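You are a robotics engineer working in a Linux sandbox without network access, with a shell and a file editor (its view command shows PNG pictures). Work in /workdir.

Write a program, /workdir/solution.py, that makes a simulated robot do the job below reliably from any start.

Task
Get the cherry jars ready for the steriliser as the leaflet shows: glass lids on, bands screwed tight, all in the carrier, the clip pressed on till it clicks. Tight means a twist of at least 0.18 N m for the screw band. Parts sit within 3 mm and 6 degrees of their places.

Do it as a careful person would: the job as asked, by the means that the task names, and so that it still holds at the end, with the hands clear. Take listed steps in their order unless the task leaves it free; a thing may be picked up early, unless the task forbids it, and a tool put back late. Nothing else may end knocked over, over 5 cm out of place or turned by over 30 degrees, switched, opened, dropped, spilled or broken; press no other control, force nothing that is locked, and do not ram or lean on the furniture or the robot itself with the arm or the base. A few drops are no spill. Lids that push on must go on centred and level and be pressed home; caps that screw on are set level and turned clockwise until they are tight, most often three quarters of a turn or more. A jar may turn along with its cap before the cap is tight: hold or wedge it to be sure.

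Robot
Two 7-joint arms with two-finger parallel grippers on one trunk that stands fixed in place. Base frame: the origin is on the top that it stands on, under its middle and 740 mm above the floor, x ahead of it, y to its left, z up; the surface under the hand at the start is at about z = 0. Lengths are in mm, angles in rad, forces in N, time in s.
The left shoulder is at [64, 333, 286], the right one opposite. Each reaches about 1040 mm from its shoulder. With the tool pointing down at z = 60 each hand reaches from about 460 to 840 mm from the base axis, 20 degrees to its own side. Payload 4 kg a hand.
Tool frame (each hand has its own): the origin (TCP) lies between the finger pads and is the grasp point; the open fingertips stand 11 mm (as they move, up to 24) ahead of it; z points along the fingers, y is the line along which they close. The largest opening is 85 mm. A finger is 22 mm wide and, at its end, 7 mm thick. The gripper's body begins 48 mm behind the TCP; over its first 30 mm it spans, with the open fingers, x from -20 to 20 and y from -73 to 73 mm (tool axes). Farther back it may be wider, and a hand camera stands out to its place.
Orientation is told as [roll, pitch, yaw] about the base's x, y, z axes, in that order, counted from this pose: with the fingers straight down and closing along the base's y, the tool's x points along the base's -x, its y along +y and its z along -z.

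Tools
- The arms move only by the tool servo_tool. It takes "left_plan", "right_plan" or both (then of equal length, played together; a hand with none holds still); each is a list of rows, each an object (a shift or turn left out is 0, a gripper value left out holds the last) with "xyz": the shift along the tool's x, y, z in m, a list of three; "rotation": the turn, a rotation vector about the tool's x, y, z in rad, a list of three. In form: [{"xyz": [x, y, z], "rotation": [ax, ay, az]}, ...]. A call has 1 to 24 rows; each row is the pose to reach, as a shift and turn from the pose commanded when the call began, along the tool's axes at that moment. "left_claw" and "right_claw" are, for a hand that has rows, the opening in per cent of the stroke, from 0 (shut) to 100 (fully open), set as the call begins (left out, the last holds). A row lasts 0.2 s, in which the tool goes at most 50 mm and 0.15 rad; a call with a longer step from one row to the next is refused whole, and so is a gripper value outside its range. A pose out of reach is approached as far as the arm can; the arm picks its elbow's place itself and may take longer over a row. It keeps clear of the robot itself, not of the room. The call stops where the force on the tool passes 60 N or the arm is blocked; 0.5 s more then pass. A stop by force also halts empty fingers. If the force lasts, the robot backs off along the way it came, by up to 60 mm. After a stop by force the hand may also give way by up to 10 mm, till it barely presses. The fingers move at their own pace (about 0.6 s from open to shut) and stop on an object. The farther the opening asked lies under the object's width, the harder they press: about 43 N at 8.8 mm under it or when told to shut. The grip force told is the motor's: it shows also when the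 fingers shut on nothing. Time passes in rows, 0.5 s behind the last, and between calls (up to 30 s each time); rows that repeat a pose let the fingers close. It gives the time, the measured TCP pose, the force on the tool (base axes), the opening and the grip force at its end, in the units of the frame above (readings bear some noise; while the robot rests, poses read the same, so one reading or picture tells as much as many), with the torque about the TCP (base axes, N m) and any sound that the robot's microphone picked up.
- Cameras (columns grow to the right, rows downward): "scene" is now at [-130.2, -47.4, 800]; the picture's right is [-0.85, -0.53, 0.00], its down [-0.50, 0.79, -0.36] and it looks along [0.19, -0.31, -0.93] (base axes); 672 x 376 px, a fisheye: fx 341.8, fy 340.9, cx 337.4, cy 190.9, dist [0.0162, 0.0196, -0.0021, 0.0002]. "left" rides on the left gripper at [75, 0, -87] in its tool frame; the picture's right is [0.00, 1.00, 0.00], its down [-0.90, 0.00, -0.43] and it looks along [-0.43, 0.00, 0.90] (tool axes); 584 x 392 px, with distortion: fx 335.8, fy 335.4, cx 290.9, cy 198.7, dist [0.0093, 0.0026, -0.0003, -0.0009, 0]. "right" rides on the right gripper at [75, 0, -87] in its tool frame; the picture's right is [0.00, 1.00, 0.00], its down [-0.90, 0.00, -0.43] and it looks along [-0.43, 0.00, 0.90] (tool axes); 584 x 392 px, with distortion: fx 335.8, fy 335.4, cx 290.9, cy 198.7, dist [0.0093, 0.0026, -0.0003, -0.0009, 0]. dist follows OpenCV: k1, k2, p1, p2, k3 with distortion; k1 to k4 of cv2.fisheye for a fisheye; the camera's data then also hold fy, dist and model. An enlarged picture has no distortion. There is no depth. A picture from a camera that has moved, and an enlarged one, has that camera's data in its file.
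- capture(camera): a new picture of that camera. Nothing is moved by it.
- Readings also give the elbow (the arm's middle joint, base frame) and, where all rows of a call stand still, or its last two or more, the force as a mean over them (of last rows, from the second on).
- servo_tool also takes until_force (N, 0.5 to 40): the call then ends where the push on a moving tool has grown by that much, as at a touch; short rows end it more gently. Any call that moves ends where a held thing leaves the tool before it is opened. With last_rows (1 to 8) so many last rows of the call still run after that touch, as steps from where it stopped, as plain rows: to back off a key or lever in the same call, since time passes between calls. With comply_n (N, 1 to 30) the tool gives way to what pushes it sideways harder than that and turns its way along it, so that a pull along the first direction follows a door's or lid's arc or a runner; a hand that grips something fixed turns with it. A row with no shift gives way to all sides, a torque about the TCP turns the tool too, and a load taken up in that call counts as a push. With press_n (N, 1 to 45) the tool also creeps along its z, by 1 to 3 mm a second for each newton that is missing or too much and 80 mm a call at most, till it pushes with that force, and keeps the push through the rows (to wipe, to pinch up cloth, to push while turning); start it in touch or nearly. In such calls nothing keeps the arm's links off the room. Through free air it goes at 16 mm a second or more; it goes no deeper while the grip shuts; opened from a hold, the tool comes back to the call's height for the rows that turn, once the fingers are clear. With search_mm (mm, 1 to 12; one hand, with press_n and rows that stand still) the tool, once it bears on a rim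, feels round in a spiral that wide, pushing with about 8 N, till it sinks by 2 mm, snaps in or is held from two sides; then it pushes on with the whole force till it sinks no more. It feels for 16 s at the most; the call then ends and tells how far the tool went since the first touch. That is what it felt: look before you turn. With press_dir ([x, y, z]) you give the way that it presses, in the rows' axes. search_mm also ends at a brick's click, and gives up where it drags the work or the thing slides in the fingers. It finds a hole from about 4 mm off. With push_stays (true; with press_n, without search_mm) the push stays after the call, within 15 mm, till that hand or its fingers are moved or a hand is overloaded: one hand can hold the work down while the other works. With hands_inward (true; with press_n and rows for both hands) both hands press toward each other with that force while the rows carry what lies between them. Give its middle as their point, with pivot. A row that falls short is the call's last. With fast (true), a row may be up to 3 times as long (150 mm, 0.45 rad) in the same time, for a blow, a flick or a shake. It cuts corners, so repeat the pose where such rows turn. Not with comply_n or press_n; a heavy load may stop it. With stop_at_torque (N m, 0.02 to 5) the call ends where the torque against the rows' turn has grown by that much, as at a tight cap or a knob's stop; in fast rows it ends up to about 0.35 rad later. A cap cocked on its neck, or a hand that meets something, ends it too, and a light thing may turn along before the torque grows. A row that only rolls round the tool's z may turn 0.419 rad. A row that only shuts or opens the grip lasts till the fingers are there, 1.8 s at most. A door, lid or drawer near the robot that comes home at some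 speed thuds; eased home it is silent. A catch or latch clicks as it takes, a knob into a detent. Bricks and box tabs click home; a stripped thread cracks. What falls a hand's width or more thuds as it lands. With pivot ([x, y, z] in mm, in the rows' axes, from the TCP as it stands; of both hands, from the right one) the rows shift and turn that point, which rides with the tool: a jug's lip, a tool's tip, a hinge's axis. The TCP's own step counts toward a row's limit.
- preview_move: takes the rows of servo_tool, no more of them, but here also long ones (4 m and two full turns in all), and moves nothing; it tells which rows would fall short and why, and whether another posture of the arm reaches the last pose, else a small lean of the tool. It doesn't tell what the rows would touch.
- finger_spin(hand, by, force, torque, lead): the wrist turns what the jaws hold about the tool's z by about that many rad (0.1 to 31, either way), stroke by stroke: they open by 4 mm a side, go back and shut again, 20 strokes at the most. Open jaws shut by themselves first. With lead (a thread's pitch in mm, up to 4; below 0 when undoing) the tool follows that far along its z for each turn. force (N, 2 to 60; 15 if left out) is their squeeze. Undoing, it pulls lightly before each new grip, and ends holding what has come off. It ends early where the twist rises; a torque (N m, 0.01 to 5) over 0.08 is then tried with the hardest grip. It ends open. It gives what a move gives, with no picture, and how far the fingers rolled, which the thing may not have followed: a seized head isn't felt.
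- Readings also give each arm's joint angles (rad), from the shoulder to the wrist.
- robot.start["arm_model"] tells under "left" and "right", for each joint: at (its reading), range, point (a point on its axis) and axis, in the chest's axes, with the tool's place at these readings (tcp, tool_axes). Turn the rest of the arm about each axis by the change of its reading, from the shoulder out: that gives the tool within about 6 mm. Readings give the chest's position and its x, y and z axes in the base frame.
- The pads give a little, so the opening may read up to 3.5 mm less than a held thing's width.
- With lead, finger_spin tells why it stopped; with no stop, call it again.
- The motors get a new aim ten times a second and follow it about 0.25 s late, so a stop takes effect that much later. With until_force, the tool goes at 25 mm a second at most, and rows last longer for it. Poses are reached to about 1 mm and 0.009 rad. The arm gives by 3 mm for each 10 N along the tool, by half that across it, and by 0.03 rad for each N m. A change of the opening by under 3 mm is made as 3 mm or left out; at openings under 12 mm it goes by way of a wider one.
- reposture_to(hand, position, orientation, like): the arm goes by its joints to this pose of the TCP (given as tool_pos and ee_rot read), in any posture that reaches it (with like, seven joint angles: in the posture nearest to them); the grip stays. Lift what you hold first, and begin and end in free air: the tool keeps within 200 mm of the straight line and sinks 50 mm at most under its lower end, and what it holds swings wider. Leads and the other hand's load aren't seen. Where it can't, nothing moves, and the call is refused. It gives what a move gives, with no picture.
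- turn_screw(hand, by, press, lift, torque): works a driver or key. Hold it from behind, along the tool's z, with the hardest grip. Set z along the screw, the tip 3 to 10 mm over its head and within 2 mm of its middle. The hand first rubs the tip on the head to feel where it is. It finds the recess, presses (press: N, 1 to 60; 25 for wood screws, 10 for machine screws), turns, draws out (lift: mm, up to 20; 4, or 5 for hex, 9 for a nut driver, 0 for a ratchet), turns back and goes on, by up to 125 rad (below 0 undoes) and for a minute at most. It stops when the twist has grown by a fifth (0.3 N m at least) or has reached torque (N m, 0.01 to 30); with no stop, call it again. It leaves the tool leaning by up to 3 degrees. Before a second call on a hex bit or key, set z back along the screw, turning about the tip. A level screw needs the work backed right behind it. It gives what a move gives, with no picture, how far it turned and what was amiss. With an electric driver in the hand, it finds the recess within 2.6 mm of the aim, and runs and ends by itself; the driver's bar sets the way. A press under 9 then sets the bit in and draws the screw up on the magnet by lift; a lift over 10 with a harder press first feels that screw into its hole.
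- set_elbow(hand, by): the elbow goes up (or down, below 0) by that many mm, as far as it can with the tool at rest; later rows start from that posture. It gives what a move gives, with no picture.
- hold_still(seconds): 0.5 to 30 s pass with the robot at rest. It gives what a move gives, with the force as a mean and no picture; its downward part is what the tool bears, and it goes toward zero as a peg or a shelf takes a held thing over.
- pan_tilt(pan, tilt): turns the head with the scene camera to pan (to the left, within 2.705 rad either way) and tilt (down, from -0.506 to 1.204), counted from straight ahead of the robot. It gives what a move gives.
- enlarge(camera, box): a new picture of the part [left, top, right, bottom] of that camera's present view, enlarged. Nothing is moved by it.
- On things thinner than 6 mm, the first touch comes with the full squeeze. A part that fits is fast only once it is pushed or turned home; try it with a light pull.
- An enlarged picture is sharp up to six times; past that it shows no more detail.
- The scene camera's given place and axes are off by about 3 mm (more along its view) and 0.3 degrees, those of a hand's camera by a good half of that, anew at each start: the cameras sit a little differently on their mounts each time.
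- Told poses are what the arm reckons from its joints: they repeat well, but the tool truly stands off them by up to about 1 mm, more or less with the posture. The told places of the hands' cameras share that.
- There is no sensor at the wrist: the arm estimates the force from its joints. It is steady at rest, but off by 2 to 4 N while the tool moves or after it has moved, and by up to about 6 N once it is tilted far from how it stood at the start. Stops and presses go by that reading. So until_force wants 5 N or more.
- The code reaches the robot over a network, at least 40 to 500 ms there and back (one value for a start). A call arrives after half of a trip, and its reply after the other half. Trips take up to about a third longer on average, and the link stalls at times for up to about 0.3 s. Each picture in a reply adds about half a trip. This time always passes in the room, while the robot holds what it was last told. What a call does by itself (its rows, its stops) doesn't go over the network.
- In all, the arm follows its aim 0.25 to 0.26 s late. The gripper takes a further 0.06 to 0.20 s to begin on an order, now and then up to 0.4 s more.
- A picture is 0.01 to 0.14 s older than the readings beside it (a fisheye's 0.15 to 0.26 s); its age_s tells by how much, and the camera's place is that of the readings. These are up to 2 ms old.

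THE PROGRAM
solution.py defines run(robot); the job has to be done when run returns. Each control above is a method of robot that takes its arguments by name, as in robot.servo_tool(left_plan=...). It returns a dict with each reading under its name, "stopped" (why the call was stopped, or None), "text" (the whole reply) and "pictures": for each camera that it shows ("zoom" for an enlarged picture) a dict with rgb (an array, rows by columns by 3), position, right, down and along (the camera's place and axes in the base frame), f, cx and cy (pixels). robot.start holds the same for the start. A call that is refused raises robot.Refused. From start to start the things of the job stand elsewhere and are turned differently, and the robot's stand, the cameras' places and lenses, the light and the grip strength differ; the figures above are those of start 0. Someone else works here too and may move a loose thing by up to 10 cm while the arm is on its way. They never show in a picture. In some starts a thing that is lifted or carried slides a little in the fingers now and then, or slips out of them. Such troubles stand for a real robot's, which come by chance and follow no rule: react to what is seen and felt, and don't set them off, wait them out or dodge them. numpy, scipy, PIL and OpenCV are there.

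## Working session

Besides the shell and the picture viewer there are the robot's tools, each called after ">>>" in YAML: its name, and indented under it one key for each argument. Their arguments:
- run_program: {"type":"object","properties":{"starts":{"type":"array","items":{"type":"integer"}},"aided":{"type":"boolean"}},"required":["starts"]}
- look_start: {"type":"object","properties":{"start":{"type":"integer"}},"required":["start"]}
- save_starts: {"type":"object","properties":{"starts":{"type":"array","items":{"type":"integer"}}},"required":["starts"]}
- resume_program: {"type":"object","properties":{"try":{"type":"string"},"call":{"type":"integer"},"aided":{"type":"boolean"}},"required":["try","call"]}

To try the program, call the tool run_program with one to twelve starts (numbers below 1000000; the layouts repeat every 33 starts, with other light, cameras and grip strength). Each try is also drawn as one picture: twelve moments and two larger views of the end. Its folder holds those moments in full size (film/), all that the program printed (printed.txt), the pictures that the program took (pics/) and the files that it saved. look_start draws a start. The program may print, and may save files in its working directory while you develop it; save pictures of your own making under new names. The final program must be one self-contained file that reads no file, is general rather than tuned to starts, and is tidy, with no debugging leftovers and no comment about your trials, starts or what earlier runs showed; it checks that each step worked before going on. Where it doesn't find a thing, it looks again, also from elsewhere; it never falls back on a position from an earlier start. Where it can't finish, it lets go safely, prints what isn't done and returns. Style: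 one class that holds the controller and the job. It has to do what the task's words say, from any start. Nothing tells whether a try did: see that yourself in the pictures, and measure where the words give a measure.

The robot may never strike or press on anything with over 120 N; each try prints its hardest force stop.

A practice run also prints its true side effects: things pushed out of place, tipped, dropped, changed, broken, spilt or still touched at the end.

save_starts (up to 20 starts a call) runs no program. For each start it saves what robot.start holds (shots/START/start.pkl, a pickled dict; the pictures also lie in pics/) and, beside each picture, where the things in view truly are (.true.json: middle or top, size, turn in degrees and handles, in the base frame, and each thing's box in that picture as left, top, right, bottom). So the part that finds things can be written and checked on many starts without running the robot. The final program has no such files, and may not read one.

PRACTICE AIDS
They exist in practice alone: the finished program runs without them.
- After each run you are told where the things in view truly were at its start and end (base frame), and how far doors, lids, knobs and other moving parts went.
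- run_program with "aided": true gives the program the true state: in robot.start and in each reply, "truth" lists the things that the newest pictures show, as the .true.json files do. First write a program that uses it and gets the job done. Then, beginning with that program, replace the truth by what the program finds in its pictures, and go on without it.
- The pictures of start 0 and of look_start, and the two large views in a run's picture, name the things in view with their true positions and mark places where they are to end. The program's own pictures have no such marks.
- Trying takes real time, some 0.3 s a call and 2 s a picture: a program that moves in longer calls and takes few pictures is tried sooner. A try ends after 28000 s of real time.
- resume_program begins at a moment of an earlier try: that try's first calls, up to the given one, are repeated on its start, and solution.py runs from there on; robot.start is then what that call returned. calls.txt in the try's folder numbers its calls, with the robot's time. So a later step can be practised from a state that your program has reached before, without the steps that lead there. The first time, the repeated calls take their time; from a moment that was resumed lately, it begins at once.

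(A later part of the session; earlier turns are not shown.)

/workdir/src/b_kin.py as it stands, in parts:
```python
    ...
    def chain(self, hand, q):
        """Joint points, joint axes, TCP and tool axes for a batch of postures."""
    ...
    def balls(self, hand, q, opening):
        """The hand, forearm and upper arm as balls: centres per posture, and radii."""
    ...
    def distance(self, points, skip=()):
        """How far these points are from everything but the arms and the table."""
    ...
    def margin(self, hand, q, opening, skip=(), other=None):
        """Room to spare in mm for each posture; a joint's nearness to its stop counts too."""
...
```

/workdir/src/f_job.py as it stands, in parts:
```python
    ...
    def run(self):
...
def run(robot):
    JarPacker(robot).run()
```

```bash
cd /workdir && cat src/c_plan.py
```

```text
    # ------------------------------------------------------------------ planning

    @staticmethod
    def line(start, end, step=35.0, turn=0.12):
        """Poses from start (left out) to end, in short steps."""
        change = end - start
        count = max(np.linalg.norm(change[:3]) / step, np.linalg.norm(change[3:]) / turn, 1)
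        return np.linspace(start, end, int(np.ceil(count)) + 1)[1:]

    def grip_pose(self, name, foot, yaw, lean):
        """Where the TCP is when it holds a part whose foot is at this place."""
        kind = KINDS[name]
        yaw, lean = np.broadcast_arrays(yaw, lean)
        pose = np.stack([0 * yaw + foot[0], 0 * yaw + foot[1], foot[2] + kind.nip + 3 * abs(lean), yaw, lean], -1)
        pose[..., :3] -= kind.depth * self.frame(pose)[..., 2]
        return pose

    def sweep(self, hand, start, end):
        """A level path round the arm's own base, which keeps the wrist's roll within its range."""
        arm = self.arms[hand]
        ends = np.array([start, end])
        wrist = ends[:, :2] - arm.links[2] * self.frame(ends)[:, :2, 2] - arm.shoulder[:2]
        swing, reach = np.arctan2(wrist[:, 1], wrist[:, 0]), np.hypot(*wrist.T)
        roll = self.wrap(ends[:, 3] - swing - np.pi)
        count = 2 + int(max(np.hypot(np.ptp(reach), np.ptp(swing) * (reach.max() + 60)) / 35,
                            (np.ptp(roll) + np.ptp(swing)) / 0.12))
        swing, reach, roll, height = (np.linspace(*v, count) for v in (swing, reach, roll, ends[:, 2]))
        path = np.c_[arm.shoulder[0] + reach * np.cos(swing), arm.shoulder[1] + reach * np.sin(swing),
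                     height, swing + np.pi + roll, 0 * roll + start[4]]
        path[:, :2] += arm.links[2] * self.frame(path)[:, :2, 2]
        return path

    def rate_columns(self, hand, poses, opening, skip):
        """Margins for coming straight down from free air to each of these poses."""
        entries = poses.copy()
        entries[:, 2] = np.maximum(poses[:, 2] + HOVER, FREE_Z)
        share = np.array([0, 0.4, 0.7, 0.85, 1])[:, None]
        paths = entries[:, None] * (1 - share) + poses[:, None] * share
        return self.rehearse(hand, self.posture(hand, entries), paths, opening, skip)[0], entries

    def plan_carries(self, part, goals, leans):
        """Yields ways to take the part to one of the goals, the most comfortable first."""
        kind, options = KINDS[part.kind], []
        for hand, lean in itertools.product(SIDE, leans):
            takes = self.grip_pose(part.kind, part.at, YAWS, lean)
            take_room, entries = self.rate_columns(hand, takes, kind.width + 20, [part])
            if take_room.max() <= 0:
                continue
            swing = np.arctan2(*(part.at[:2] - self.arms[hand].shoulder[:2])[::-1])
            for goal in goals:
                puts = self.grip_pose(part.kind, goal.foot, goal.yaws, lean)
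                put_room = self.rate_columns(hand, puts, kind.width + 12, [part, goal.ring])[0]
                turn = np.arctan2(*(goal.foot[:2] - self.arms[hand].shoulder[:2])[::-1])
                rolls = self.wrap(YAWS - swing - np.pi)[:, None], self.wrap(goal.yaws - turn - np.pi)
                cost = (150 / (take_room.clip(0)[:, None] + 2) + 100 / (put_room.clip(0) + 2) + goal.costs
                        + 2 * abs(rolls[0] - rolls[1]) + 50 * abs(lean) + 3 * (hand != self.busy)
                        + np.linalg.norm(goal.foot - part.at) / 100)
                cost[(take_room[:, None] <= 0) | (put_room <= 0)] = np.inf
                for flat in np.argsort(cost, axis=None)[:8]:
                    i, j = np.unravel_index(flat, cost.shape)
                    if np.isfinite(cost[i, j]):
                        options.append((cost[i, j], hand, goal, entries[i], takes[i], puts[j]))
        for cost, hand, goal, entry, take, put in sorted(options, key=lambda option: option[0])[:40]:
            q = self.posture(hand, entry[None])
            low = self.rehearse(hand, q, self.line(entry, take)[None], kind.width + 20, [part])[1]
            path = self.plan_lift(hand, low, part, take, put, goal)
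            if path is not None:
                yield SimpleNamespace(hand=hand, goal=goal, entry=entry, q=q[0], take=take, put=put, path=path, cost=cost)

    def plan_lift(self, hand, q, part, take, put, goal):
        """The lowest clear path from the grip to the pose above the goal, or None."""
        kind = KINDS[part.kind]
        above = put + UP * HOVER
        for height in (128, 170, 230, 300):
            level = take[2] - part.at[2] + height
            ends = [np.r_[pose[:2], max(level, floor), pose[3:]] for pose, floor in ((take, 0), (put, above[2]))]
            arc = self.sweep(hand, *ends)
            arc[:, 3] += np.round((take[3] - arc[0, 3]) / (2 * np.pi)) * 2 * np.pi
            last = np.r_[put[:3], arc[-1, 3:]]
            path = np.vstack([self.line(take, arc[0]), arc[1:], self.line(arc[-1], last + UP * HOVER)])
            load = arc[:, :3] + kind.depth * self.frame(arc)[..., 2]
            if self.distance(load, [part]).min() < min(kind.radius, kind.nip) + 8:
                continue
            whole = np.vstack([path, self.line(path[-1], last)])
            if self.rehearse(hand, q, whole[None], kind.width + 4, [part, goal.ring])[0][0] > 0:
                return path
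        return None

    def ring_goal(self, name, ring):
        """A place in the carrier. The fingers go past its post and the neighbouring jars."""
        inward = np.arctan2(*(self.carrier[:2] - ring.at)[::-1])
        offsets = np.linspace(-0.75, 0.75, 7)
        sides = (0,) if name == "jar" else (0, np.pi)
        yaws = np.concatenate([inward + side + offsets for side in sides])
        return SimpleNamespace(ring=ring, foot=np.r_[ring.at, KINDS[name].seat], yaws=yaws,
                               costs=np.tile(4 * abs(offsets), len(sides)))

    def post_goal(self):
        return SimpleNamespace(ring=None, foot=np.r_[self.carrier[:2], KINDS["clip"].seat], yaws=YAWS, costs=0)

    def table_goals(self, part):
        """Free spots on the table that both hands reach upright."""
        x, y = np.meshgrid(np.arange(140.0, 560, 20), np.arange(-300.0, 301, 20))
        spots = np.c_[x.ravel(), y.ravel(), np.full(x.size, 5.0)]
        room = self.distance(spots, [part]) - KINDS[part.kind].radius
        reach = np.array([np.hypot(*(spots - arm.shoulder)[:, :2].T) for arm in self.arms.values()])
        good = (room > 12) & (reach.min(0) > 280) & (reach.max(0) < 660) & self.on_table(spots)
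        cost = np.where(good, np.linalg.norm(spots - part.at, axis=1) / 10 - np.minimum(room, 45), np.inf)
        goals = []
        while len(goals) < 4 and np.isfinite(cost.min()):
            spot = spots[cost.argmin()]
            goals.append(SimpleNamespace(ring=None, foot=spot * [1, 1, 0], yaws=YAWS, costs=0))
            cost[np.linalg.norm(spots - spot, axis=1) < 70] = np.inf
        return goals

    def plan_strokes(self, ring):
        """The upright grips on a band, each with the widest range of roll that is clear."""
        inward = np.arctan2(*(self.carrier[:2] - ring.at)[::-1])
        found = []
        for hand, side in itertools.product(SIDE, (0, np.pi)):
            for middle, half in ((0, 0.8), (0.2, 0.6), (-0.2, 0.6), (0.45, 0.4), (-0.45, 0.4), (0, 0.4),
                                 (0.7, 0.25), (-0.7, 0.25)):
                grip = self.grip_pose("band", np.r_[ring.at, BAND_DOWN], inward + side + middle, 0.0)
                entry = np.r_[grip[:2], FREE_Z, grip[3:]]
                stops = [entry, grip, grip + TURN * half, grip - TURN * half, grip]
                path = np.vstack([self.line(a, b, turn=0.25) for a, b in itertools.pairwise(stops)])
                q = self.posture(hand, entry[None])
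                room, low = self.rehearse(hand, q, path[None], 62, [ring])
                if room[0] > 0:
                    found.append(SimpleNamespace(hand=hand, entry=entry, q=q[0], grip=grip, low=low, half=half))
                    break
        return found

    def plan_twists(self, ring):
        """Yields ways to screw a band down with one hand and tighten it while the other holds the jar."""
        tops = self.plan_strokes(ring)
        open_air = np.array([320.0, 0.0]) - ring.at
        for shift in (0, 0, 0), (0, 0, 50), (0, 0, 105), (0, 0, 160), (*(open_air / 2), 160), (*open_air, 160):
            options = []
            for top, roll in itertools.product(tops, (0, -0.5, 0.5, -1.1, 1.1)):
                if shift[2] == 0 and abs(roll) + TIGHT_STROKE > top.half:
                    continue
                raised = top.grip + UP * shift[2]
                lift = np.vstack([self.line(top.grip, raised), self.line(raised, top.grip + [*shift, roll, 0])])
                room, high = self.rehearse(top.hand, top.low, lift[None], 62, [ring])
                stroke = high + np.outer([-TIGHT_STROKE, 0, TIGHT_STROKE], np.eye(7)[6])
                if min(room[0], self.margin(top.hand, stroke, 62, [ring]).min()) <= 0:
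                    continue
                centres, radii = self.balls(top.hand, stroke, 62)
                swept = centres.reshape(1, -1, 3), np.tile(radii, 3)
                for cost, hold in self.plan_holds(OTHER[top.hand], ring, np.add((*ring.at, 4), shift), swept):
                    options.append((cost + abs(roll) + 4 / top.half, SimpleNamespace(
                        top=top, lift=lift, hold=hold, shift=shift, cost=cost)))
            for _, plan in sorted(options, key=lambda option: option[0])[:6]:
                yield plan

    def plan_holds(self, hand, ring, foot, top):
        """Ways for this hand to take the body of a jar, whose foot is at that place, from the side."""
        yaw, lean = (grid.ravel() for grid in np.meshgrid(np.arange(36) * np.pi / 18, (1.15, 1.28, 1.45)))
        grips = np.c_[np.tile(foot + [0, 0, 42 if foot[2] < 10 else 28], (len(yaw), 1)), yaw, lean]
        grips[:, :3] -= 4 * self.frame(grips)[..., 2]
        found = []
        for bend in (-1, 1):
            near = grips[self.margin(hand, self.posture(hand, grips, bend), 70, [ring], top) > 0]
            if not len(near):
                continue
            backs = near.copy()
            backs[:, :3] -= 65 * self.frame(near)[..., 2]
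            entries = backs.copy()
            entries[:, 2] = np.maximum(backs[:, 2], 180)
            entries[:, :2] -= 50 * self.frame(near)[:, :2, 2]
            paths = np.concatenate([np.linspace(entries, backs, 5, axis=1), np.linspace(backs, near, 5, axis=1)[:, 1:]], 1)
            q = self.posture(hand, entries, bend)
            room = self.rehearse(hand, q, paths, 70, [ring], top)[0]
            for i in np.argsort(-room)[:2]:
                if room[i] > 1:
                    found.append((100 / (room[i] + 2) + 0.3 * np.abs(q[i]).max(), SimpleNamespace(
                        entry=entries[i], q=q[i], back=backs[i], grip=near[i])))
        return found

    def plan_route(self, hand, start, goal, other):
        """Postures to pass on a clear way through joint space, or None."""
        def room(q):
            return np.minimum(self.margin(hand, q, 85, (), other), self.chain(hand, q)[2][:, 2] - floor)

        def penalty(a, b):
            least = room(np.linspace(a, b, 3 + int(np.abs(b - a).max() / 0.08))[1:-1]).min()
            return 1e6 if least <= 0 else max(0.0, 15 - least) / 5

        floor = min(FREE_Z, *self.chain(hand, np.array([start, goal]))[2][:, 2]) - 40
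        if penalty(start, goal) < 1:
            return [goal]
        random = np.random.default_rng(0)
        nodes = start + random.uniform(-0.1, 1.1, (500, 7)) * (goal - start)
        nodes += random.normal([0, -0.15, 0, -0.15, 0, 0, 0], [0.3, 0.25, 0.1, 0.3, 0.3, 0.3, 0.2], nodes.shape)
        nodes = np.vstack([start, goal, nodes[room(nodes) > 25][:150]])
        costs = 1 + np.linalg.norm((nodes[:, None] - nodes) * [1.5, 1.5, 1, 1.2, 0.7, 0.7, 0.3], axis=2) ** 1.3
        checked = set()
        for _ in range(400):
            total, before = dijkstra(costs, indices=1, return_predecessors=True)
            if total[0] >= 1e6:
                break
            way = [0]
            while way[-1] != 1:
                way.append(before[way[-1]])
            fresh = [edge for edge in itertools.pairwise(way) if edge not in checked]
            if not fresh:
                return list(nodes[way[1:]])
            for a, b in fresh:
                checked.add((a, b))
                costs[a, b] = costs[b, a] = costs[a, b] + penalty(nodes[a], nodes[b])
        return None
```

```bash
cd /workdir && cat src/d_move.py src/f_job.py
```

```text
    # ------------------------------------------------------------------ motion

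    def call(self, control, **arguments):
        """Uses one of the robot's controls and keeps its readings."""
        reply = getattr(self.robot, control)(**arguments)
        self.state.update(reply)
        return reply

    def tool(self, hand):
        """The measured TCP and tool axes."""
        axes = Rotation.from_euler("xyz", self.state[hand + "_ee_rot"]).as_matrix() @ DOWN
        return np.array(self.state[hand + "_tool_pos"], float), axes

    def joints(self, hand):
        return np.array(self.state[hand + "_joint angles"], float)

    def pose(self, hand, like=None):
        """The pose last commanded, with its yaw counted like that of another pose."""
        tcp, axes = self.aims[hand]
        yaw = np.arctan2(-axes[0, 1], axes[1, 1])
        if like is not None:
            yaw = like[3] + self.wrap(yaw - like[3])
        return np.r_[tcp, yaw, np.arctan2(axes[2, 0], -axes[2, 2])]

    def rows(self, hand, poses):
        """Poses as the rows that the robot takes."""
        tcp, axes = self.aims[hand]
        turns = Rotation.from_matrix(axes.T @ self.frame(poses)).as_rotvec()
        return [{"xyz": shift.tolist(), "rotation": turn.tolist()}
                for shift, turn in zip((poses[:, :3] - tcp) @ axes / 1000, turns)]

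    def follow(self, hand, path, **options):
        """Plays a path and keeps track of the pose commanded. Gives the reason if it ended early."""
        for first in range(0, len(path), 24):
            poses = path[first:first + 24]
            reply = self.call("servo_tool", **{hand + "_plan": self.rows(hand, poses)}, **options)
            ended = reply["stopped"] or ("out of reach" if "out of reach" in reply["text"] else None)
            tcp, axes = self.tool(hand)
            if ended:
                self.aims[hand] = tcp, axes
                return ended
            aim = poses[-1, :3].copy()
            if "press_n" in options:
                aim[2] = tcp[2] - GIVE * options["press_n"]
            elif np.linalg.norm(tcp - aim) > 2.5 and np.linalg.norm(self.state[hand + "_force"]) < 6:
                aim = tcp
            self.aims[hand] = aim, self.frame(poses[-1])
        return None

    def move(self, hand, pose, step=35.0, **options):
        """Goes straight to a pose. Gives the reason if it ended early, else None."""
        return self.follow(hand, self.line(self.pose(hand, pose), pose, step), **options)

    def roll(self, hand, angle, step=0.4, **options):
        """Turns an upright hand about its own axis; an angle above 0 is clockwise from above."""
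        pose = self.pose(hand)
        path = self.line(pose, pose - TURN * angle, turn=step if abs(pose[4]) < 1e-6 else min(step, 0.12))
        return self.follow(hand, path, **options)

    def grip(self, hand, opening):
        """Sets the opening and gives the width that the fingers came to."""
        self.call("servo_tool", **{hand + "_plan": [{}], hand + "_claw": min(100.0, opening / 0.85)})
        return self.state[hand + "_width"]

    def rise(self, hand, height):
        """Goes straight up to this height, if the hand is lower."""
        pose = self.pose(hand)
        if pose[2] < height - 1:
            return self.move(hand, pose + UP * (height - pose[2]), 45.0)
        return None

    def reachable(self, hand, path):
        """Asks the robot whether it can follow this path from where the hand is."""
        poses = path[np.unique(np.linspace(0, len(path) - 1, 24).round().astype(int))]
        return "fall short" not in self.call("preview_move", **{hand + "_plan": self.rows(hand, poses)})["text"]

    def travel(self, hand, goal):
        """Takes an empty hand through free air to a posture. Tells whether it got there."""
        other = self.balls(OTHER[hand], self.joints(OTHER[hand])[None], 85)
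        if np.abs(self.joints(hand) - goal).max() < 0.02:
            return True
        for height in (FREE_Z - 25, 300, 380):
            self.rise(hand, height)
            route = self.plan_route(hand, self.joints(hand), goal, other)
            if route is not None and all(self.swing(hand, via) for via in route):
                return True
        return False

    def swing(self, hand, goal):
        """Goes straight through joint space, in pieces that the robot accepts."""
        start = self.joints(hand)
        share = np.linspace(0, 1, 9)[:, None]
        for pieces in range(1, 7):
            stops = np.linspace(start, goal, pieces + 1)
            ways = [self.chain(hand, a + share * (b - a))[2] for a, b in itertools.pairwise(stops)]
            if all(np.linalg.norm(way - way[0] - share * (way[-1] - way[0]), axis=1).max() < 150
                   and way[:, 2].min() > min(way[0, 2], way[-1, 2]) - 30 for way in ways):
                break
        for q, tcp, axes in zip(stops[1:], *self.chain(hand, stops[1:])[2:]):
            try:
                reply = self.call("reposture_to", hand=hand, position=tcp.tolist(), like=q.tolist(),
                                  orientation=Rotation.from_matrix(axes @ DOWN).as_euler("xyz").tolist())
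            except self.robot.Refused:
                return False
            self.aims[hand] = self.tool(hand) if reply["stopped"] else (tcp, axes)
            if reply["stopped"]:
                return False
        return True

    def park(self, hand):
        if np.abs(self.joints(hand) - self.parked[hand]).max() > 0.15 and not self.travel(hand, self.parked[hand]):
            raise RuntimeError(f"the {hand} arm finds no way out")

    def send(self, hand, q):
        """Parks the other arm and takes this one to a posture."""
        self.park(OTHER[hand])
        self.busy = hand
        return self.travel(hand, q)

    def picture(self, camera):
        return self.call("capture", camera=camera)["pictures"][camera]

    # ------------------------------------------------------------------ the job

    def run(self):
        try:
            for hand in SIDE:
                self.rise(hand, 400)
            self.survey()
            for level, name in enumerate(("jar", "lid", "band")):
                for _ in self.rings:
                    self.fetch(name, level)
            for ring in self.rings:
                self.screw(ring)
            self.fetch("clip", 3)
            self.press_clip()
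        except RuntimeError as trouble:
            print(f"Not finished: {trouble}.")
        for hand in SIDE:
            self.rise(hand, 250)

    def goals(self, name, level):
        if name == "clip":
            return [self.post_goal()]
        return [self.ring_goal(name, ring) for ring in self.rings if len(ring.holds) == level]

    def fetch(self, name, level):
        """Brings one loose part of this kind to its place."""
        for _ in range(8):
            parts = [part for part in self.loose if part.kind == name]
            if not parts:
                self.survey()
                continue
            part = min(parts, key=lambda part: np.linalg.norm(part.at[:2] - self.carrier[:2]))
            plans = itertools.chain(
                self.plan_carries(part, self.goals(name, level), (0, 0.17, -0.17, 0.33, -0.33)),
                self.plan_carries(part, self.table_goals(part), (0, 0.3, -0.3, 0.55, -0.55)))
            for plan in plans:
                whole = np.vstack([self.line(plan.entry, plan.take), plan.path, plan.put])
                if self.send(plan.hand, plan.q) and self.reachable(plan.hand, whole):
                    break
            else:
                raise RuntimeError(f"a {name} is out of reach")
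            if self.take(plan, part) and self.put(plan, part) and plan.goal.foot[2] > 0:
                self.loose = [other for other in self.loose if other is not part]
                if plan.goal.ring is not None:
                    plan.goal.ring.holds.append(name)
                return
        raise RuntimeError(f"a {name} could not be brought to its place")

    def take(self, plan, part):
        """Looks at the part once more and grips it."""
        hand, kind = plan.hand, KINDS[part.kind]
        self.move(hand, plan.take + UP * HOVER, 45.0, **{hand + "_claw": (kind.width + 20) / 0.85})
        seen = self.find_loose(self.picture(hand), part)
        if seen is None:
            self.survey()
            return False
        moved, part.at = np.linalg.norm(seen - part.at), seen
        if moved > 12:
            return False
        grip = self.grip_pose(part.kind, part.at, *plan.take[3:])
        self.move(hand, grip + UP * (HOVER - 10))
        if not self.move(hand, grip, 10.0, until_force=10) and abs(self.grip(hand, 0) - kind.width + 1) < 4:
            return True
        self.grip(hand, kind.width + 20)
        self.rise(hand, grip[2] + HOVER)
        return False

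    def put(self, plan, part):
        """Carries the gripped part to its goal and sets it down there."""
        hand, kind, goal = plan.hand, KINDS[part.kind], plan.goal
        self.rise(hand, plan.take[2] + 15)
        if self.follow(hand, plan.path[plan.path[:, 2] > plan.take[2] + 15]):
            self.grip(hand, kind.width + 20)
            self.survey()
            return False
        picture = self.picture(hand)
        held = self.find_held(picture, hand, part.kind)
        target = self.find_goal(picture, goal, part.kind)
        pose = self.pose(hand)
        pose[:3] = self.tool(hand)[0] + target - held
        self.move(hand, np.r_[pose[:2], self.pose(hand)[2] - 10, pose[3:]])
        clear = 36 if part.kind == "jar" else 32 if part.kind == "clip" else 20
        self.move(hand, pose + UP * clear, 20.0)
        self.move(hand, pose - UP * 4, 5.0, until_force=8)
        high = self.tool(hand)[0][2] - pose[2]
        self.grip(hand, kind.width + 12)
        self.rise(hand, pose[2] + HOVER)
        part.at = target
        return self.check_put(self.picture(hand), goal, part.kind, high)

    def screw(self, ring):
        """Runs a band down its thread, then tightens it while the other hand holds the jar."""
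        for plan in self.plan_twists(ring):
            top = plan.top
            if self.send(top.hand, top.q):
                break
        else:
            raise RuntimeError("a band is out of reach")
        hand, helper, hold = top.hand, OTHER[top.hand], plan.hold
        seen = self.find_top(self.picture(hand), ring)
        offset = np.r_[seen[:2] - ring.at, 0, 0, 0]
        grip = top.grip + offset
        self.move(hand, grip + UP * 40, **{hand + "_claw": 64 / 0.85})
        self.move(hand, grip + UP * 5, 10.0, until_force=10)
        self.roll(hand, -top.half)
        strokes = int(np.ceil(11 / (2 * top.half)))
        for stroke in range(strokes):
            self.grip(hand, 0)
            self.roll(hand, 2 * top.half, 0.3, press_n=10)
            self.grip(hand, 64)
            self.move(hand, np.r_[grip[:3], self.pose(hand)[3], 0] + UP * 5 * (1 - (stroke + 1) / strokes))
            self.roll(hand, -2 * top.half if stroke < strokes - 1 else -top.half)
        self.grip(helper, 72)
        if not self.travel(helper, hold.q):
            raise RuntimeError("the second hand finds no way to a jar")
        self.move(hand, grip)
        self.grip(hand, 0)
        self.follow(hand, plan.lift + offset)
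        self.move(helper, hold.back + offset)
        self.move(helper, hold.grip + offset, 10.0, until_force=10)
        self.grip(helper, 0)
        station = plan.lift[-1] + offset
        for stroke in range(12):
            if self.roll(hand, TIGHT_STROKE * (2 if stroke else 1), 0.05, stop_at_torque=0.4):
                ring.tight = True
                break
            self.grip(hand, 64)
            self.roll(hand, -2 * TIGHT_STROKE)
            self.grip(hand, 0)
        self.grip(helper, 72)
        self.move(helper, hold.back + offset, 20.0)
        self.move(helper, hold.entry + offset)
        if plan.shift[2]:
            self.follow(hand, np.vstack([station, plan.lift[::-1] + offset])[:-1])
            self.move(hand, top.grip - UP * 4, 5.0, until_force=8)
        self.grip(hand, 64)
        self.rise(hand, FREE_Z)
        self.picture(hand)
        self.park(helper)

    def press_clip(self):
        hand = self.busy
        pose = np.r_[self.carrier[:2], 175, self.pose(hand)[3], 0]
        self.move(hand, pose, **{hand + "_claw": 0})
        self.move(hand, pose - UP * 40, 5.0, until_force=8)
        for force in (15, 25, 35, 45):
            self.follow(hand, np.tile(self.pose(hand), (5, 1)), press_n=force)
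        self.rise(hand, 220)
        self.grip(hand, 85)
        self.picture(hand)


def run(robot):
    JarPacker(robot).run()
```

```bash
cd /workdir && cat dev/mock.py dev/mockall.sh dev/aided.py dev/log.py dev/build.sh dev/plotl.py
```

```text
"""kinematic mock: runs the whole job with truth perception; reports plans, routes, least margins"""
import sys,time,pickle,json; sys.path.insert(0,'/workdir/dev')
exec(''.join(open(f'/workdir/src/{n}.py').read() for n in('a_head','b_kin','c_plan','d_move','f_job')))
from plotl import things
NM={'cherry jar':'jar','glass lid':'lid','screw band':'band','spring clip':'clip'}
class Mock(JarPacker):
    def __init__(j,s,seed=0):
        st=pickle.load(open(f'/workdir/shots/{s}/start.pkl','rb')); super().__init__(SimpleNamespace(start=st,Refused=KeyError)); j.out=[]; j.t=0; j.nrep=0; j.rng=np.random.default_rng(seed)
        for h in SIDE: j.aims[h]=tuple(v[0] for v in j.chain(h,j.joints(h)[None])[2:]); j.setq(h,j.joints(h))
        for t in things(s):
            c=np.array(t['centre']); a=np.radians(t['yaw'])
            if t['name'] in NM: j.loose.append(SimpleNamespace(kind=NM[t['name']],at=np.r_[c[:2],0]))
            if t['name']=='jar carrier':
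                if seed: a=j.rng.uniform(0,7)
                j.carrier=np.r_[c[:2],a+np.pi/2]
                for k,r in enumerate(j.rings): b=a+np.pi/2+k*2*np.pi/3; r.at=c[:2]+47.5*np.array([np.cos(b),np.sin(b)])
            if t['name']=='jar leaflet':
                f=a+np.pi/2; d=np.array([np.cos(f),np.sin(f)]); j.leaflets.append((*(c[:2]-96.5*d),f)); j.leaflets.append((*(c[:2]-96.5*d+790*np.array([-d[1],d[0]])),f))
        if s==5: j.loose.append(SimpleNamespace(kind='lid',at=np.array([182,-445,0.])))
        if s==27: j.loose.append(SimpleNamespace(kind='lid',at=np.array([270,-609,0.])))
        if seed:
            for p in j.loose:
                for _ in range(20):
                    n=p.at+np.r_[j.rng.uniform(-60,60,2),0]
                    if j.distance(n[None]+[0,0,5],[p])[0]>KINDS[p.kind].radius+12: p.at=n; break
    def setq(j,h,q):
        _,_,p,R=j.chain(h,q[None]); j.state.update({h+'_joint angles':q,h+'_tool_pos':p[0],h+'_ee_rot':Rotation.from_matrix(R[0]@DOWN).as_euler('xyz')})
    def call(j,c,**a):
        r={'stopped':None,'text':'','pictures':{k:None for k in('left','right','scene')}}
        if c=='reposture_to': j.t+=2+2*np.abs(j.joints(a['hand'])-a['like']).max(); j.nrep+=1; j.setq(a['hand'],np.array(a['like']))
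        if c=='servo_tool':
            h='left' if 'left_plan' in a else 'right'; p,R=j.aims[h]; q=j.joints(h)[None]; last=(np.zeros(3),np.eye(3))
            for row in a[h+'_plan']:
                d=np.array(row.get('xyz',[0,0,0]))*1000; T=Rotation.from_rotvec(row.get('rotation',[0,0,0])).as_matrix(); w=Rotation.from_matrix(last[1].T@T).as_rotvec()
                assert np.linalg.norm(d-last[0])<=50.01 and (np.linalg.norm(w)<=0.15 or (np.linalg.norm(d-last[0])<1e-3 and np.abs(w[:2]).max()<1e-4 and abs(w[2])<0.419)),('step',d-last[0],w); last=(d,T)
                A=R@T; q,e=j.pursue(h,q,np.r_[p+R@d,np.arctan2(-A[0,1],A[1,1]),np.arctan2(A[2,0],-A[2,2])][None],4); j.t+=0.2
                lim=j.arms[h].limits
                if e[0]>0.02 or (q<lim[:,0]).any() or (q>lim[:,1]).any(): j.out.append('LIMIT:'+sys._getframe(2).f_code.co_name+sys._getframe(3).f_code.co_name); break
            j.t+=0.8; j.setq(h,q[0])
            if h+'_claw' in a: j.state[h+'_width']=a[h+'_claw']*.85 or j.w
            if 'stop_at_torque' in a: r['stopped']='torque'
        return r
    def on_table(j,p): return np.ones(len(p),bool)
    def survey(j):
        for h in SIDE: j.park(h)
    def find_loose(j,pic,part): j.w=KINDS[part.kind].width; return part.at
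    def find_held(j,pic,hand,name):
        k=KINDS[name]; p,R=j.tool(hand); return p+R[:,2]*k.depth-[0,0,k.nip+3*abs(j.pose(hand)[4])]
    def find_top(j,pic,ring): return np.r_[ring.at,77]
    def find_goal(j,pic,goal,name): return goal.foot
    def check_put(j,*a): return True
    def take(j,p,part):
        j.out.append(('~' if p.goal.foot[2]==0 else '')+f'{part.kind[0]}{p.hand[0].upper()}'+(f'{p.take[4]:+.1f}' if p.take[4] else '')+(f'h{p.path[:,2].max():.0f}' if p.path[:,2].max()>215 else '')); return super().take(p,part)
    def plan_twists(j,ring):
        for p in super().plan_twists(ring):
            j.out.append(f'T{p.top.hand[0]}{p.top.half if p.top.half!=.8 else ""}:{np.round(p.shift).astype(int).tolist() if p.shift[0] else p.shift[2]}'); yield p
    def plan_route(j,*a):
        r=super().plan_route(*a)
        if r is None: j.out.append('noroute')
        elif len(r)>1: j.out.append('via')
        return r
if __name__=='__main__':
    for s in map(int,sys.argv[1:]):
        t0=time.time(); j=Mock(s%33,s//33); j.run(); print(s,' '.join(j.out),f'| {j.t:.0f}s rep{j.nrep} cpu{time.time()-t0:.0f}',flush=True)
#!/bin/bash
cd /workdir; export OMP_NUM_THREADS=1; a=${1:-0}; b=${2:-32}
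(python dev/mock.py $(seq $a 2 $b) > /tmp/a.txt 2>&1 &  python dev/mock.py $(seq $((a+1)) 2 $b) > /tmp/b.txt 2>&1; wait); cat /tmp/a.txt /tmp/b.txt
class Dev(Logged):
    def on_table(self,p): return np.ones(len(p),bool)
    def setcar(self):
        for t in self.truth:
            if t['name']=='jar carrier':
                a=np.radians(t['yaw'])+np.pi/2
                if self.carrier is not None: a=self.carrier[2]+self.wrap(3*(a-self.carrier[2]))/3
                self.carrier=np.r_[t['centre'][:2],a]
                for k,r in enumerate(self.rings): b=a+k*2*np.pi/3; r.at=self.carrier[:2]+47.5*np.array([np.cos(b),np.sin(b)])
    def survey(self):
        T={}
        for hand in SIDE: self.park(hand)
        for c in('left','right',-1.4,0,1.4):
            if not isinstance(c,str): self.call('pan_tilt',pan=c,tilt=1.2 if c else 1.0); c='scene'
            self.truth=[]; self.picture(c)
            for t in self.truth: T[(t['name'],tuple(t['centre']))]=t
        self.truth=list(T.values()); self.setcar(); self.loose=[]; self.leaflets=[]
        for t in self.truth:
            c=np.array(t['centre']); a=np.radians(t['yaw'])
            if t['name'] in NM and (t['foot_top_z'][0]<2 or np.linalg.norm(c[:2]-self.carrier[:2])>90): self.loose.append(SimpleNamespace(kind=NM[t['name']],at=np.r_[c[:2],0]))
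            if 'leaflet' in t['name']:
                f=a+np.pi/2; self.leaflets.append((*(c[:2]-96.5*np.array([np.cos(f),np.sin(f)])),f))
        self.say('SURVEY',self.tr('jar','lid','band','clip'))
    def near(self,name,p,lim):
        L=[t for t in self.truth if NM.get(t['name'])==name]
        L=[np.r_[t['centre'][:2],t['centre'][2]-KINDS[name].height/2,t['tilt']] for t in L]
        L=[l for l in L if np.linalg.norm(l[:3]-p)<lim]
        return min(L,key=lambda l:np.linalg.norm(l[:3]-p)) if L else None
    def find_loose(self,pic,part):
        l=self.near(part.kind,part.at,130); self.say('LOOSE',part.kind,part.at,l)
        return None if l is None else np.r_[l[:2],0]
    def find_held(self,pic,hand,name):
        k=KINDS[name]; p,R=self.tool(hand); nom=p+R[:,2]*k.depth-[0,0,k.nip+3*abs(self.pose(hand)[4])]
        l=self.near(name,nom,40); self.say('HELD',name,None if l is None else (np.round((l[:3]-nom),1),l[3]))
        return nom if l is None or np.linalg.norm(l[:3]-nom)<1.3 else l[:3]
    def find_top(self,pic,ring):
        l=self.near(ring.holds[-1],np.r_[ring.at,KINDS[ring.holds[-1]].seat],25); self.say('TOP',ring.at,l)
        return np.r_[ring.at,0] if l is None else l[:3]
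    def find_goal(self,pic,goal,name):
        if goal.foot[2]==0: return goal.foot
        self.setcar()
        if name=='clip': return np.r_[self.carrier[:2],goal.foot[2]]
        if name=='jar': return np.r_[goal.ring.at,goal.foot[2]]
        return np.r_[self.find_top(pic,goal.ring)[:2],goal.foot[2]]
    def check_put(self,pic,goal,name,high):
        l=self.near(name,goal.foot,60); self.say('PUT',name,'high',round(high,1),goal.foot.round(1),l)
        return True


# ---- development logging ----
import pickle, sys, time as _time
NM={'cherry jar':'jar','glass lid':'lid','screw band':'band','spring clip':'clip'}
class Logged(JarPacker):
    def __init__(self,robot):
        self.log=open('log.txt','w'); self.n=0; self.truth=[]; self.shots=[]
        if 'arm_model' not in robot.start: robot.start['arm_model']=pickle.load(open('/workdir/shots/16/start.pkl','rb'))['arm_model']
        super().__init__(robot)
    def say(self,*a): print(*a,file=self.log,flush=True)
    def call(self,control,**a):
        f=sys._getframe(1); names=[]
        while f and len(names)<4: names.append(f.f_code.co_name); f=f.f_back
        names='<'.join(n for n in names if n not in('<genexpr>','run','<module>','_run_code','follow','move'))
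        self.n+=1
        try: r=super().call(control,**a)
        except self.robot.Refused as e:
            self.say(self.n,names,control,'REFUSED',e); self.n-=0; raise
        if r.get('truth'): self.truth=r['truth']
        h=a.get('hand') or ('left' if 'left_plan' in a else 'right' if 'right_plan' in a else None)
        ex=[l[:260] for l in r['text'].split('\n') if l and not l.startswith(('left_','right_','time','chest','head','left joints','right joints'))]
        op={k:(round(v,1) if isinstance(v,float) else v) for k,v in a.items() if not k.endswith('_plan') and k not in('hand','position','like','orientation')}
        if control=='capture':
            p=dict(r['pictures'][a['camera']]); p['rgb']=cv2.imencode('.jpg',p['rgb'],[1,96])[1]
            pickle.dump(dict(n=self.n,who=names,cam=a['camera'],pic=p,truth=r.get('truth'),s={k:v for k,v in self.state.items() if k not in('pictures','arm_model','truth','text')}),open('shots.pkl','ab'))
            self.say(self.n,names,'PIC',a['camera'])
        elif h and control!='preview_move':
            s=self.state; self.say(self.n,f"{s['time']:.0f}s",names,h[0].upper(),len(a.get(h+'_plan',[])),op,s[h+'_tool_pos'],s[h+'_ee_rot'],'F',s[h+'_force'],'Tz',s[h+'_wrist_torque'][2],'w',s[h+'_width'],ex or '')
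        else: self.say(self.n,names,control,op,ex)
        return r
    def follow(self,hand,path,**o):
        e=super().follow(hand,path,**o)
        if not e and 'press_n' not in o: self.say('   err',np.round(self.tool(hand)[0]-path[-1,:3],1))
        return e
    def tr(self,*names):
        return [(t['name'].split()[-1],t['centre'],t['yaw'],t['tilt']) for t in self.truth if NM.get(t['name']) in names]
def run(robot):
    Dev(robot).run()
#!/bin/bash
# build.sh aided|log|final
cd /workdir
case $1 in
 aided) cat src/a_head.py src/b_kin.py src/c_plan.py src/d_move.py src/f_job.py dev/log.py dev/aided.py > solution.py;;
 log) cat src/*.py dev/log.py dev/watch.py > solution.py;;
 final) cat src/*.py > solution.py;;
esac
python -c "import ast;ast.parse(open('/workdir/solution.py').read())"
import json,numpy as np,cv2,pickle
def things(s):
    d={}
    for c in ['scene','left','right']:
        for t in json.load(open(f'shots/{s}/pics/000_{c}.true.json'))['things']:
            d[(t['name'],tuple(t['centre']))]=t
    return list(d.values())
if __name__=='__main__':
    W=330;S=0.22
    ims=[]
    for s in range(33):
        im=np.full((260,W,3),255,np.uint8)
        f=lambda x,y:(int(W/2-y*S),int(200-x*S))
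        for g in(1,-1): cv2.circle(im,f(60,330*g),int(46*S),(0,0,0),-1)
        cv2.circle(im,f(-30,0),int(55*S),(0,0,0),-1)
        n={}
        for t in things(s):
            n[t['name']]=n.get(t['name'],0)+1
            c=t['centre']
            if t['name']=='jar leaflet':
                a=np.radians(t['yaw']);R=np.array([[np.cos(a),-np.sin(a)],[np.sin(a),np.cos(a)]])
                P=[f(*(c[:2]+R@[sx*t['size'][0]/2,sy*t['size'][1]/2])) for sx,sy in[(1,1),(1,-1),(-1,-1),(-1,1)]]
                cv2.polylines(im,[np.array(P)],True,(0,150,0))
            else:
                col={'cherry jar':(0,0,255),'glass lid':(255,150,0),'screw band':(0,180,220),'spring clip':(200,0,200),'jar carrier':(120,120,120)}.get(t['name'],(0,0,0))
                cv2.circle(im,f(*c[:2]),int(t['size'][0]/2*S),col,-1)
        st=pickle.load(open(f'shots/{s}/start.pkl','rb'))
        for h in('left','right'): cv2.drawMarker(im,f(*st[h+'_tool_pos'][:2]),(0,0,0),cv2.MARKER_CROSS,8)
        cv2.putText(im,f'{s} n={sum(n.values())}',(3,255),0,0.5,(0,0,0)); cv2.rectangle(im,(0,0),(W-1,259),(0,0,0))
        ims.append(im)
    ims+=[ims[0]*0]*2
    cv2.imwrite('dev/lay.png',np.vstack([np.hstack(ims[i*5:i*5+5]) for i in range(7)]))
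```

View /workdir/dev/lay.png

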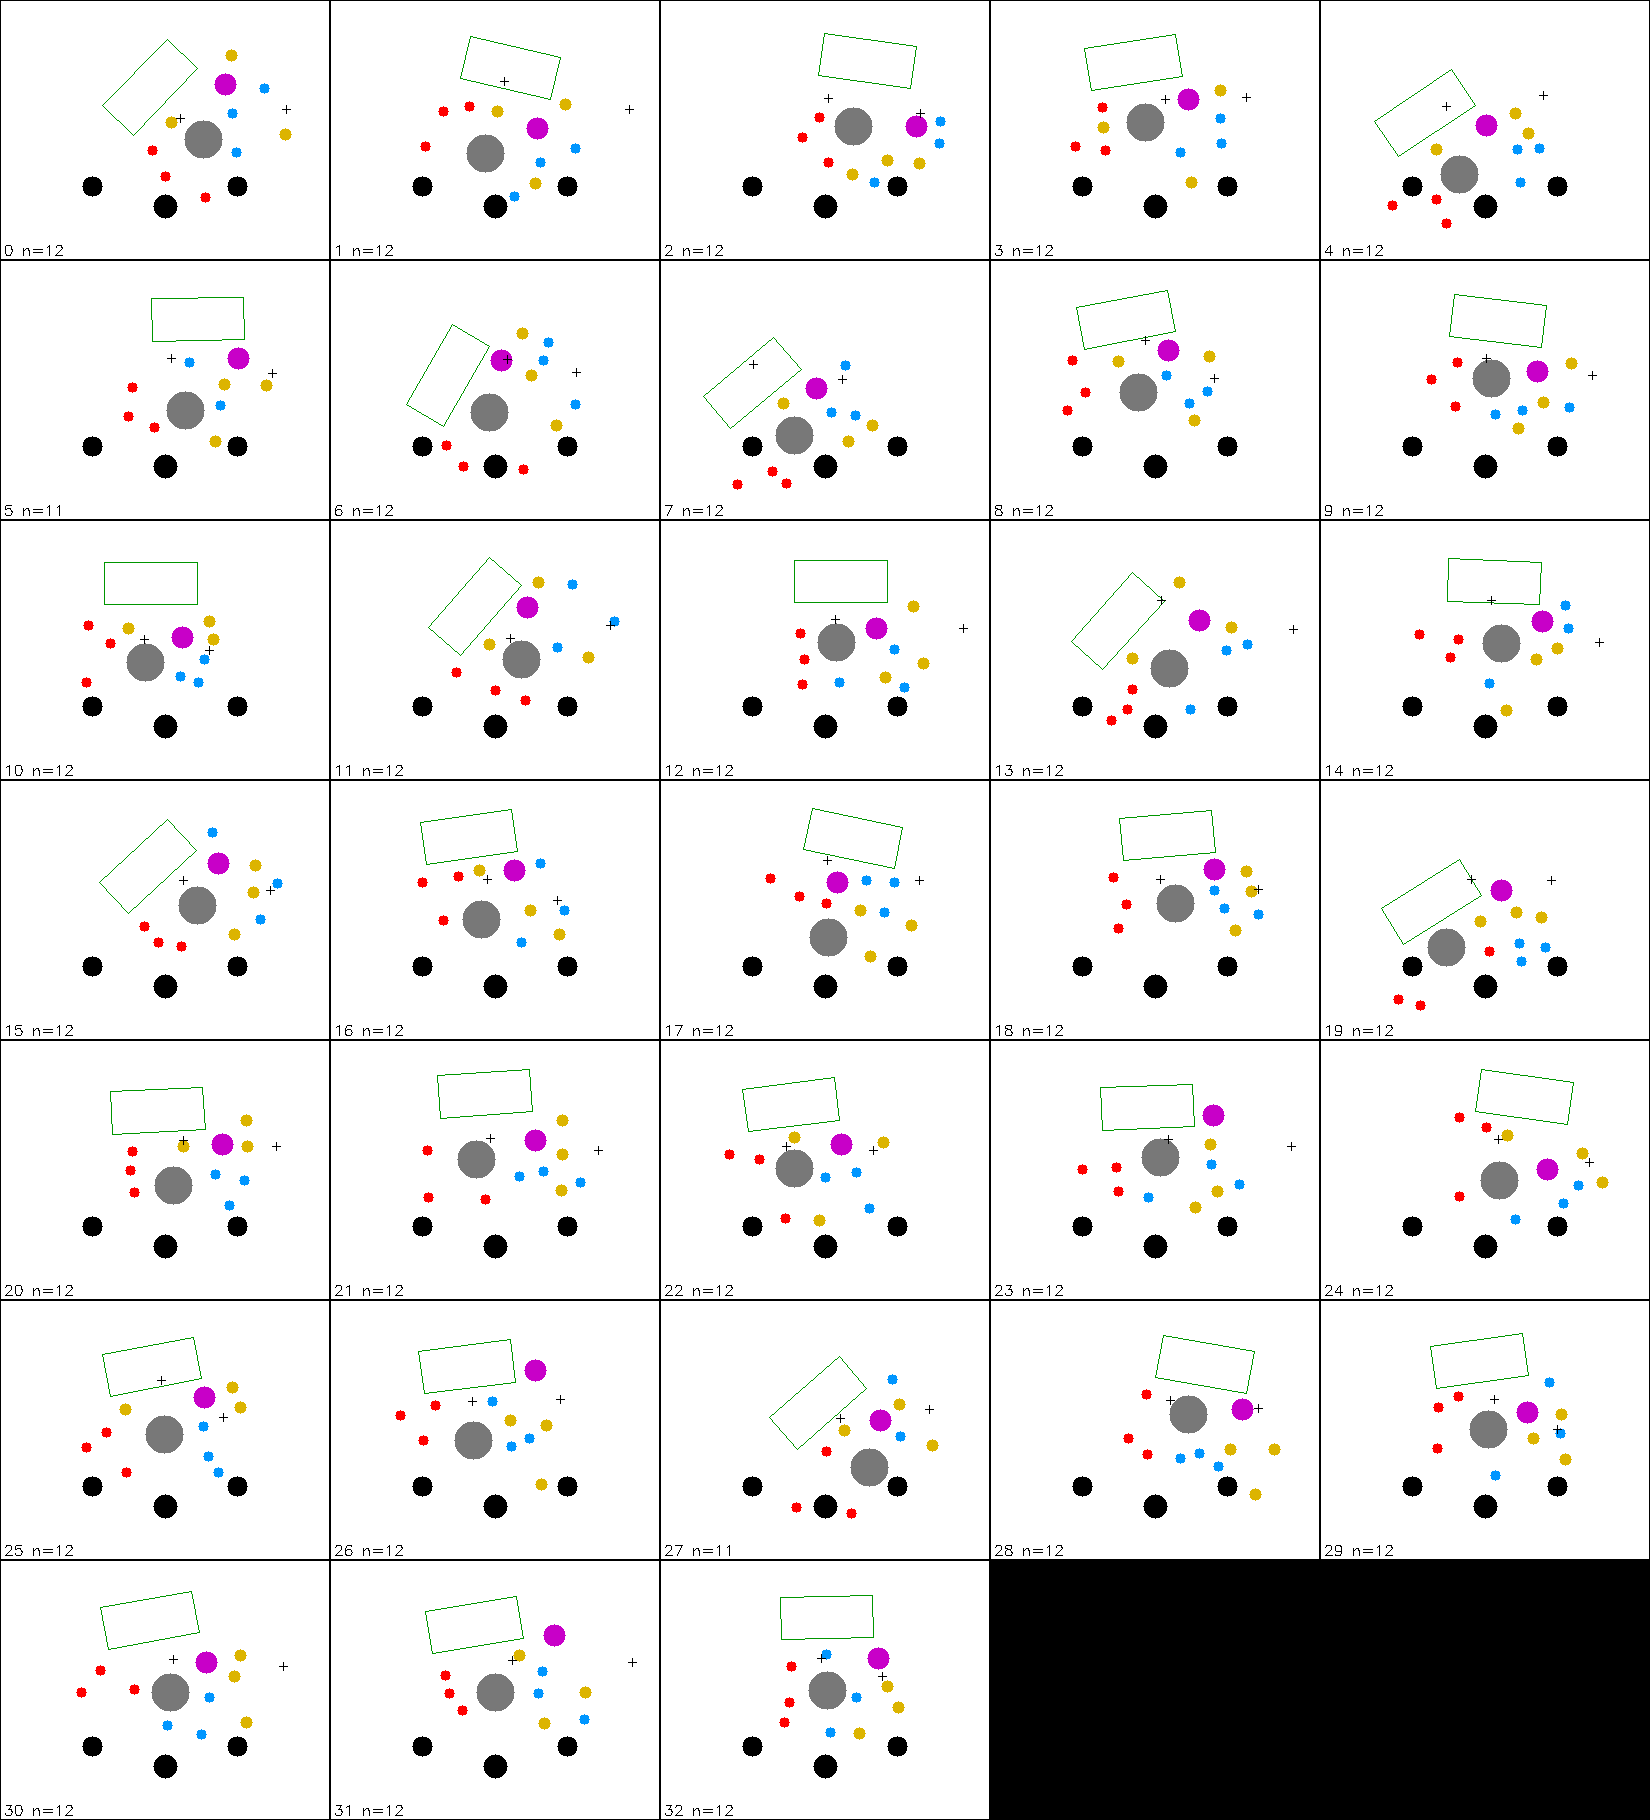

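```bash
cd /workdir && ls runs runs/022_start16 runs/022_start16/film | head -80
```

```text
runs:
002_start1
004_start4
005_start16
006_start16
007_start16
008_start16
009_start16
010_start16
011_start16
012_start16
013_start16
014_start16
015_start16
016_start3
017_start3
018_start3
019_start3
020_start3
021_start33
021_start34
021_start37
021_start38
021_start39
021_start40
021_start44
021_start46
021_start48
021_start52
021_start60
021_start61
022_start16

runs/022_start16:
calls.txt
film
film.png
log.txt
pics
printed.txt
shots.pkl
solution.py

runs/022_start16/film:
00_0s.png
01_27s.png
02_45s.png
03_77s.png
04_97s.png
05_128s.png
06_152s.png
07_195s.png
08_239s.png
09_300s.png
10_355s.png
11_427s.png
```

```bash
cd /workdir && cat > /tmp/dbg.py <<'E'
import sys; sys.argv=['x']
exec(open('/workdir/dev/mock.py').read().split("if __name__")[0])
np.set_printoptions(precision=2,suppress=True,linewidth=200)
class D(Mock):
    def plan_route(j,hand,start,goal,other):
        r=super().plan_route(hand,start,goal,other)
        if r is None:
            print(hand,'start',start,'goal',goal,'tcp',j.chain(hand,goal[None])[2][0])
            q=np.linspace(start,goal,15)
            print(' m',j.margin(hand,q,85,(),other)); print(' z',j.chain(hand,q)[2][:,2])
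            c,r_=j.balls(hand,goal[None],85); d=j.distance(c[0])-r_; print(' env',d.argmin(),d.min(),c[0,d.argmin()])
        return r
for s in (16,0,3):
    j=D(s); j.run(); print(s,' '.join(j.out))
E
OMP_NUM_THREADS=1 python /tmp/dbg.py 2>&1 | head -80
```

```text
left start [-1.12  0.21  0.    1.22 -0.    1.71  0.  ] goal [ 1.83  1.01  0.    1.43 -2.53 -1.86  0.4 ] tcp [141.63 -18.89 180.  ]
 m [ 51.11 102.06 115.41  87.    95.85  99.59  89.98  61.76  18.19 -14.24 -11.36 -69.85 -22.85 -12.44   6.12]
 z [430.   412.   411.35 422.59 437.09 445.17 438.66 413.09 369.01 312.13 252.12 200.41 167.44 160.12 180.  ]
 env 45 -58.39999999999998 [ 65.23 328.71 285.6 ]
left start [-1.12  0.21  0.    1.22 -0.    1.71  0.  ] goal [ 1.83  1.01  0.    1.43 -2.53 -1.86  0.4 ] tcp [141.63 -18.89 180.  ]
 m [ 51.11 102.06 115.41  87.    95.85  99.59  89.98  61.76  18.19 -14.24 -11.36 -69.85 -22.85 -12.44   6.12]
 z [430.   412.   411.35 422.59 437.09 445.17 438.66 413.09 369.01 312.13 252.12 200.41 167.44 160.12 180.  ]
 env 45 -58.39999999999998 [ 65.23 328.71 285.6 ]
left start [-1.12  0.21  0.    1.22 -0.    1.71  0.  ] goal [ 1.83  1.01  0.    1.43 -2.53 -1.86  0.4 ] tcp [141.63 -18.89 180.  ]
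 m [ 51.11 102.06 115.41  87.    95.85  99.59  89.98  61.76  18.19 -14.24 -11.36 -69.85 -22.85 -12.44   6.12]
 z [430.   412.   411.35 422.59 437.09 445.17 438.66 413.09 369.01 312.13 252.12 200.41 167.44 160.12 180.  ]
 env 45 -58.39999999999998 [ 65.23 328.71 285.6 ]
Not finished: the second hand finds no way to a jar.
16 jR jR jL lL lR lR-0.2 bR bR bL Tr:0 noroute noroute noroute
right start [-1.12  0.21  0.    1.22 -0.    1.71  0.  ] goal [ 2.53  0.95  0.    2.3  -2.52 -1.36 -0.06] tcp [ 114.82 -152.93  180.  ]
 m [ 51.27  95.05 138.84 127.53 108.22  30.5  -19.   -30.2  -38.51 -71.32  -1.57  -4.11 -66.26  -2.87  36.09]
 z [430.   390.33 360.75 337.45 314.21 284.55 244.23 193.19 136.27  82.62  43.6   29.91  48.56 100.56 180.  ]
 env 45 -58.19999999999999 [  63.11 -325.39  285.8 ]
right start [-1.12  0.21  0.    1.22 -0.    1.71  0.  ] goal [ 2.53  0.95  0.    2.3  -2.52 -1.36 -0.06] tcp [ 114.82 -152.93  180.  ]
 m [ 51.27  95.05 138.84 127.53 108.22  30.5  -19.   -30.2  -38.51 -71.32  -1.57  -4.11 -66.26  -2.87  36.09]
 z [430.   390.33 360.75 337.45 314.21 284.55 244.23 193.19 136.27  82.62  43.6   29.91  48.56 100.56 180.  ]
 env 45 -58.19999999999999 [  63.11 -325.39  285.8 ]
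right start [-1.12  0.21  0.    1.22 -0.    1.71  0.  ] goal [ 2.53  0.95  0.    2.3  -2.52 -1.36 -0.06] tcp [ 114.82 -152.93  180.  ]
 m [ 51.27  95.05 138.84 127.53 108.22  30.5  -19.   -30.2  -38.51 -71.32  -1.57  -4.11 -66.26  -2.87  36.09]
 z [430.   390.33 360.75 337.45 314.21 284.55 244.23 193.19 136.27  82.62  43.6   29.91  48.56 100.56 180.  ]
 env 45 -58.19999999999999 [  63.11 -325.39  285.8 ]
Not finished: the second hand finds no way to a jar.
0 via jL jL via jLh350 lL via lR lR bR bR bR Tl:105 via via via Tl:0 noroute noroute noroute
left start [-1.12  0.21  0.    1.22 -0.    1.71  0.  ] goal [ 1.77  1.09  0.    1.47 -2.26 -1.83  0.44] tcp [217.91 -51.37 180.  ]
 m [ 51.3  101.84  95.14  66.8   66.4   62.84  49.63  23.27 -15.63 -28.   -58.56 -43.87  27.61  -1.15  25.99]
 z [430.   407.1  398.44 399.81 404.46 404.81 394.38 369.63 330.98 283.01 233.48 191.58 165.77 161.57 180.  ]
 env 45 -58.10000000000002 [ 65.37 328.93 285.9 ]
left start [-1.12  0.21  0.    1.22 -0.    1.71  0.  ] goal [ 1.77  1.09  0.    1.47 -2.26 -1.83  0.44] tcp [217.91 -51.37 180.  ]
 m [ 51.3  101.84  95.14  66.8   66.4   62.84  49.63  23.27 -15.63 -28.   -58.56 -43.87  27.61  -1.15  25.99]
 z [430.   407.1  398.44 399.81 404.46 404.81 394.38 369.63 330.98 283.01 233.48 191.58 165.77 161.57 180.  ]
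 env 45 -58.10000000000002 [ 65.37 328.93 285.9 ]
left start [-1.12  0.21  0.    1.22 -0.    1.71  0.  ] goal [ 1.77  1.09  0.    1.47 -2.26 -1.83  0.44] tcp [217.91 -51.37 180.  ]
 m [ 51.3  101.84  95.14  66.8   66.4   62.84  49.63  23.27 -15.63 -28.   -58.56 -43.87  27.61  -1.15  25.99]
 z [430.   407.1  398.44 399.81 404.46 404.81 394.38 369.63 330.98 283.01 233.48 191.58 165.77 161.57 180.  ]
 env 45 -58.10000000000002 [ 65.37 328.93 285.9 ]
Not finished: the second hand finds no way to a jar.
3 jL jR jR-0.2 lL lR lL bL bL bR Tl:0 via via Tr:0 via via Tr:0 noroute noroute noroute
```

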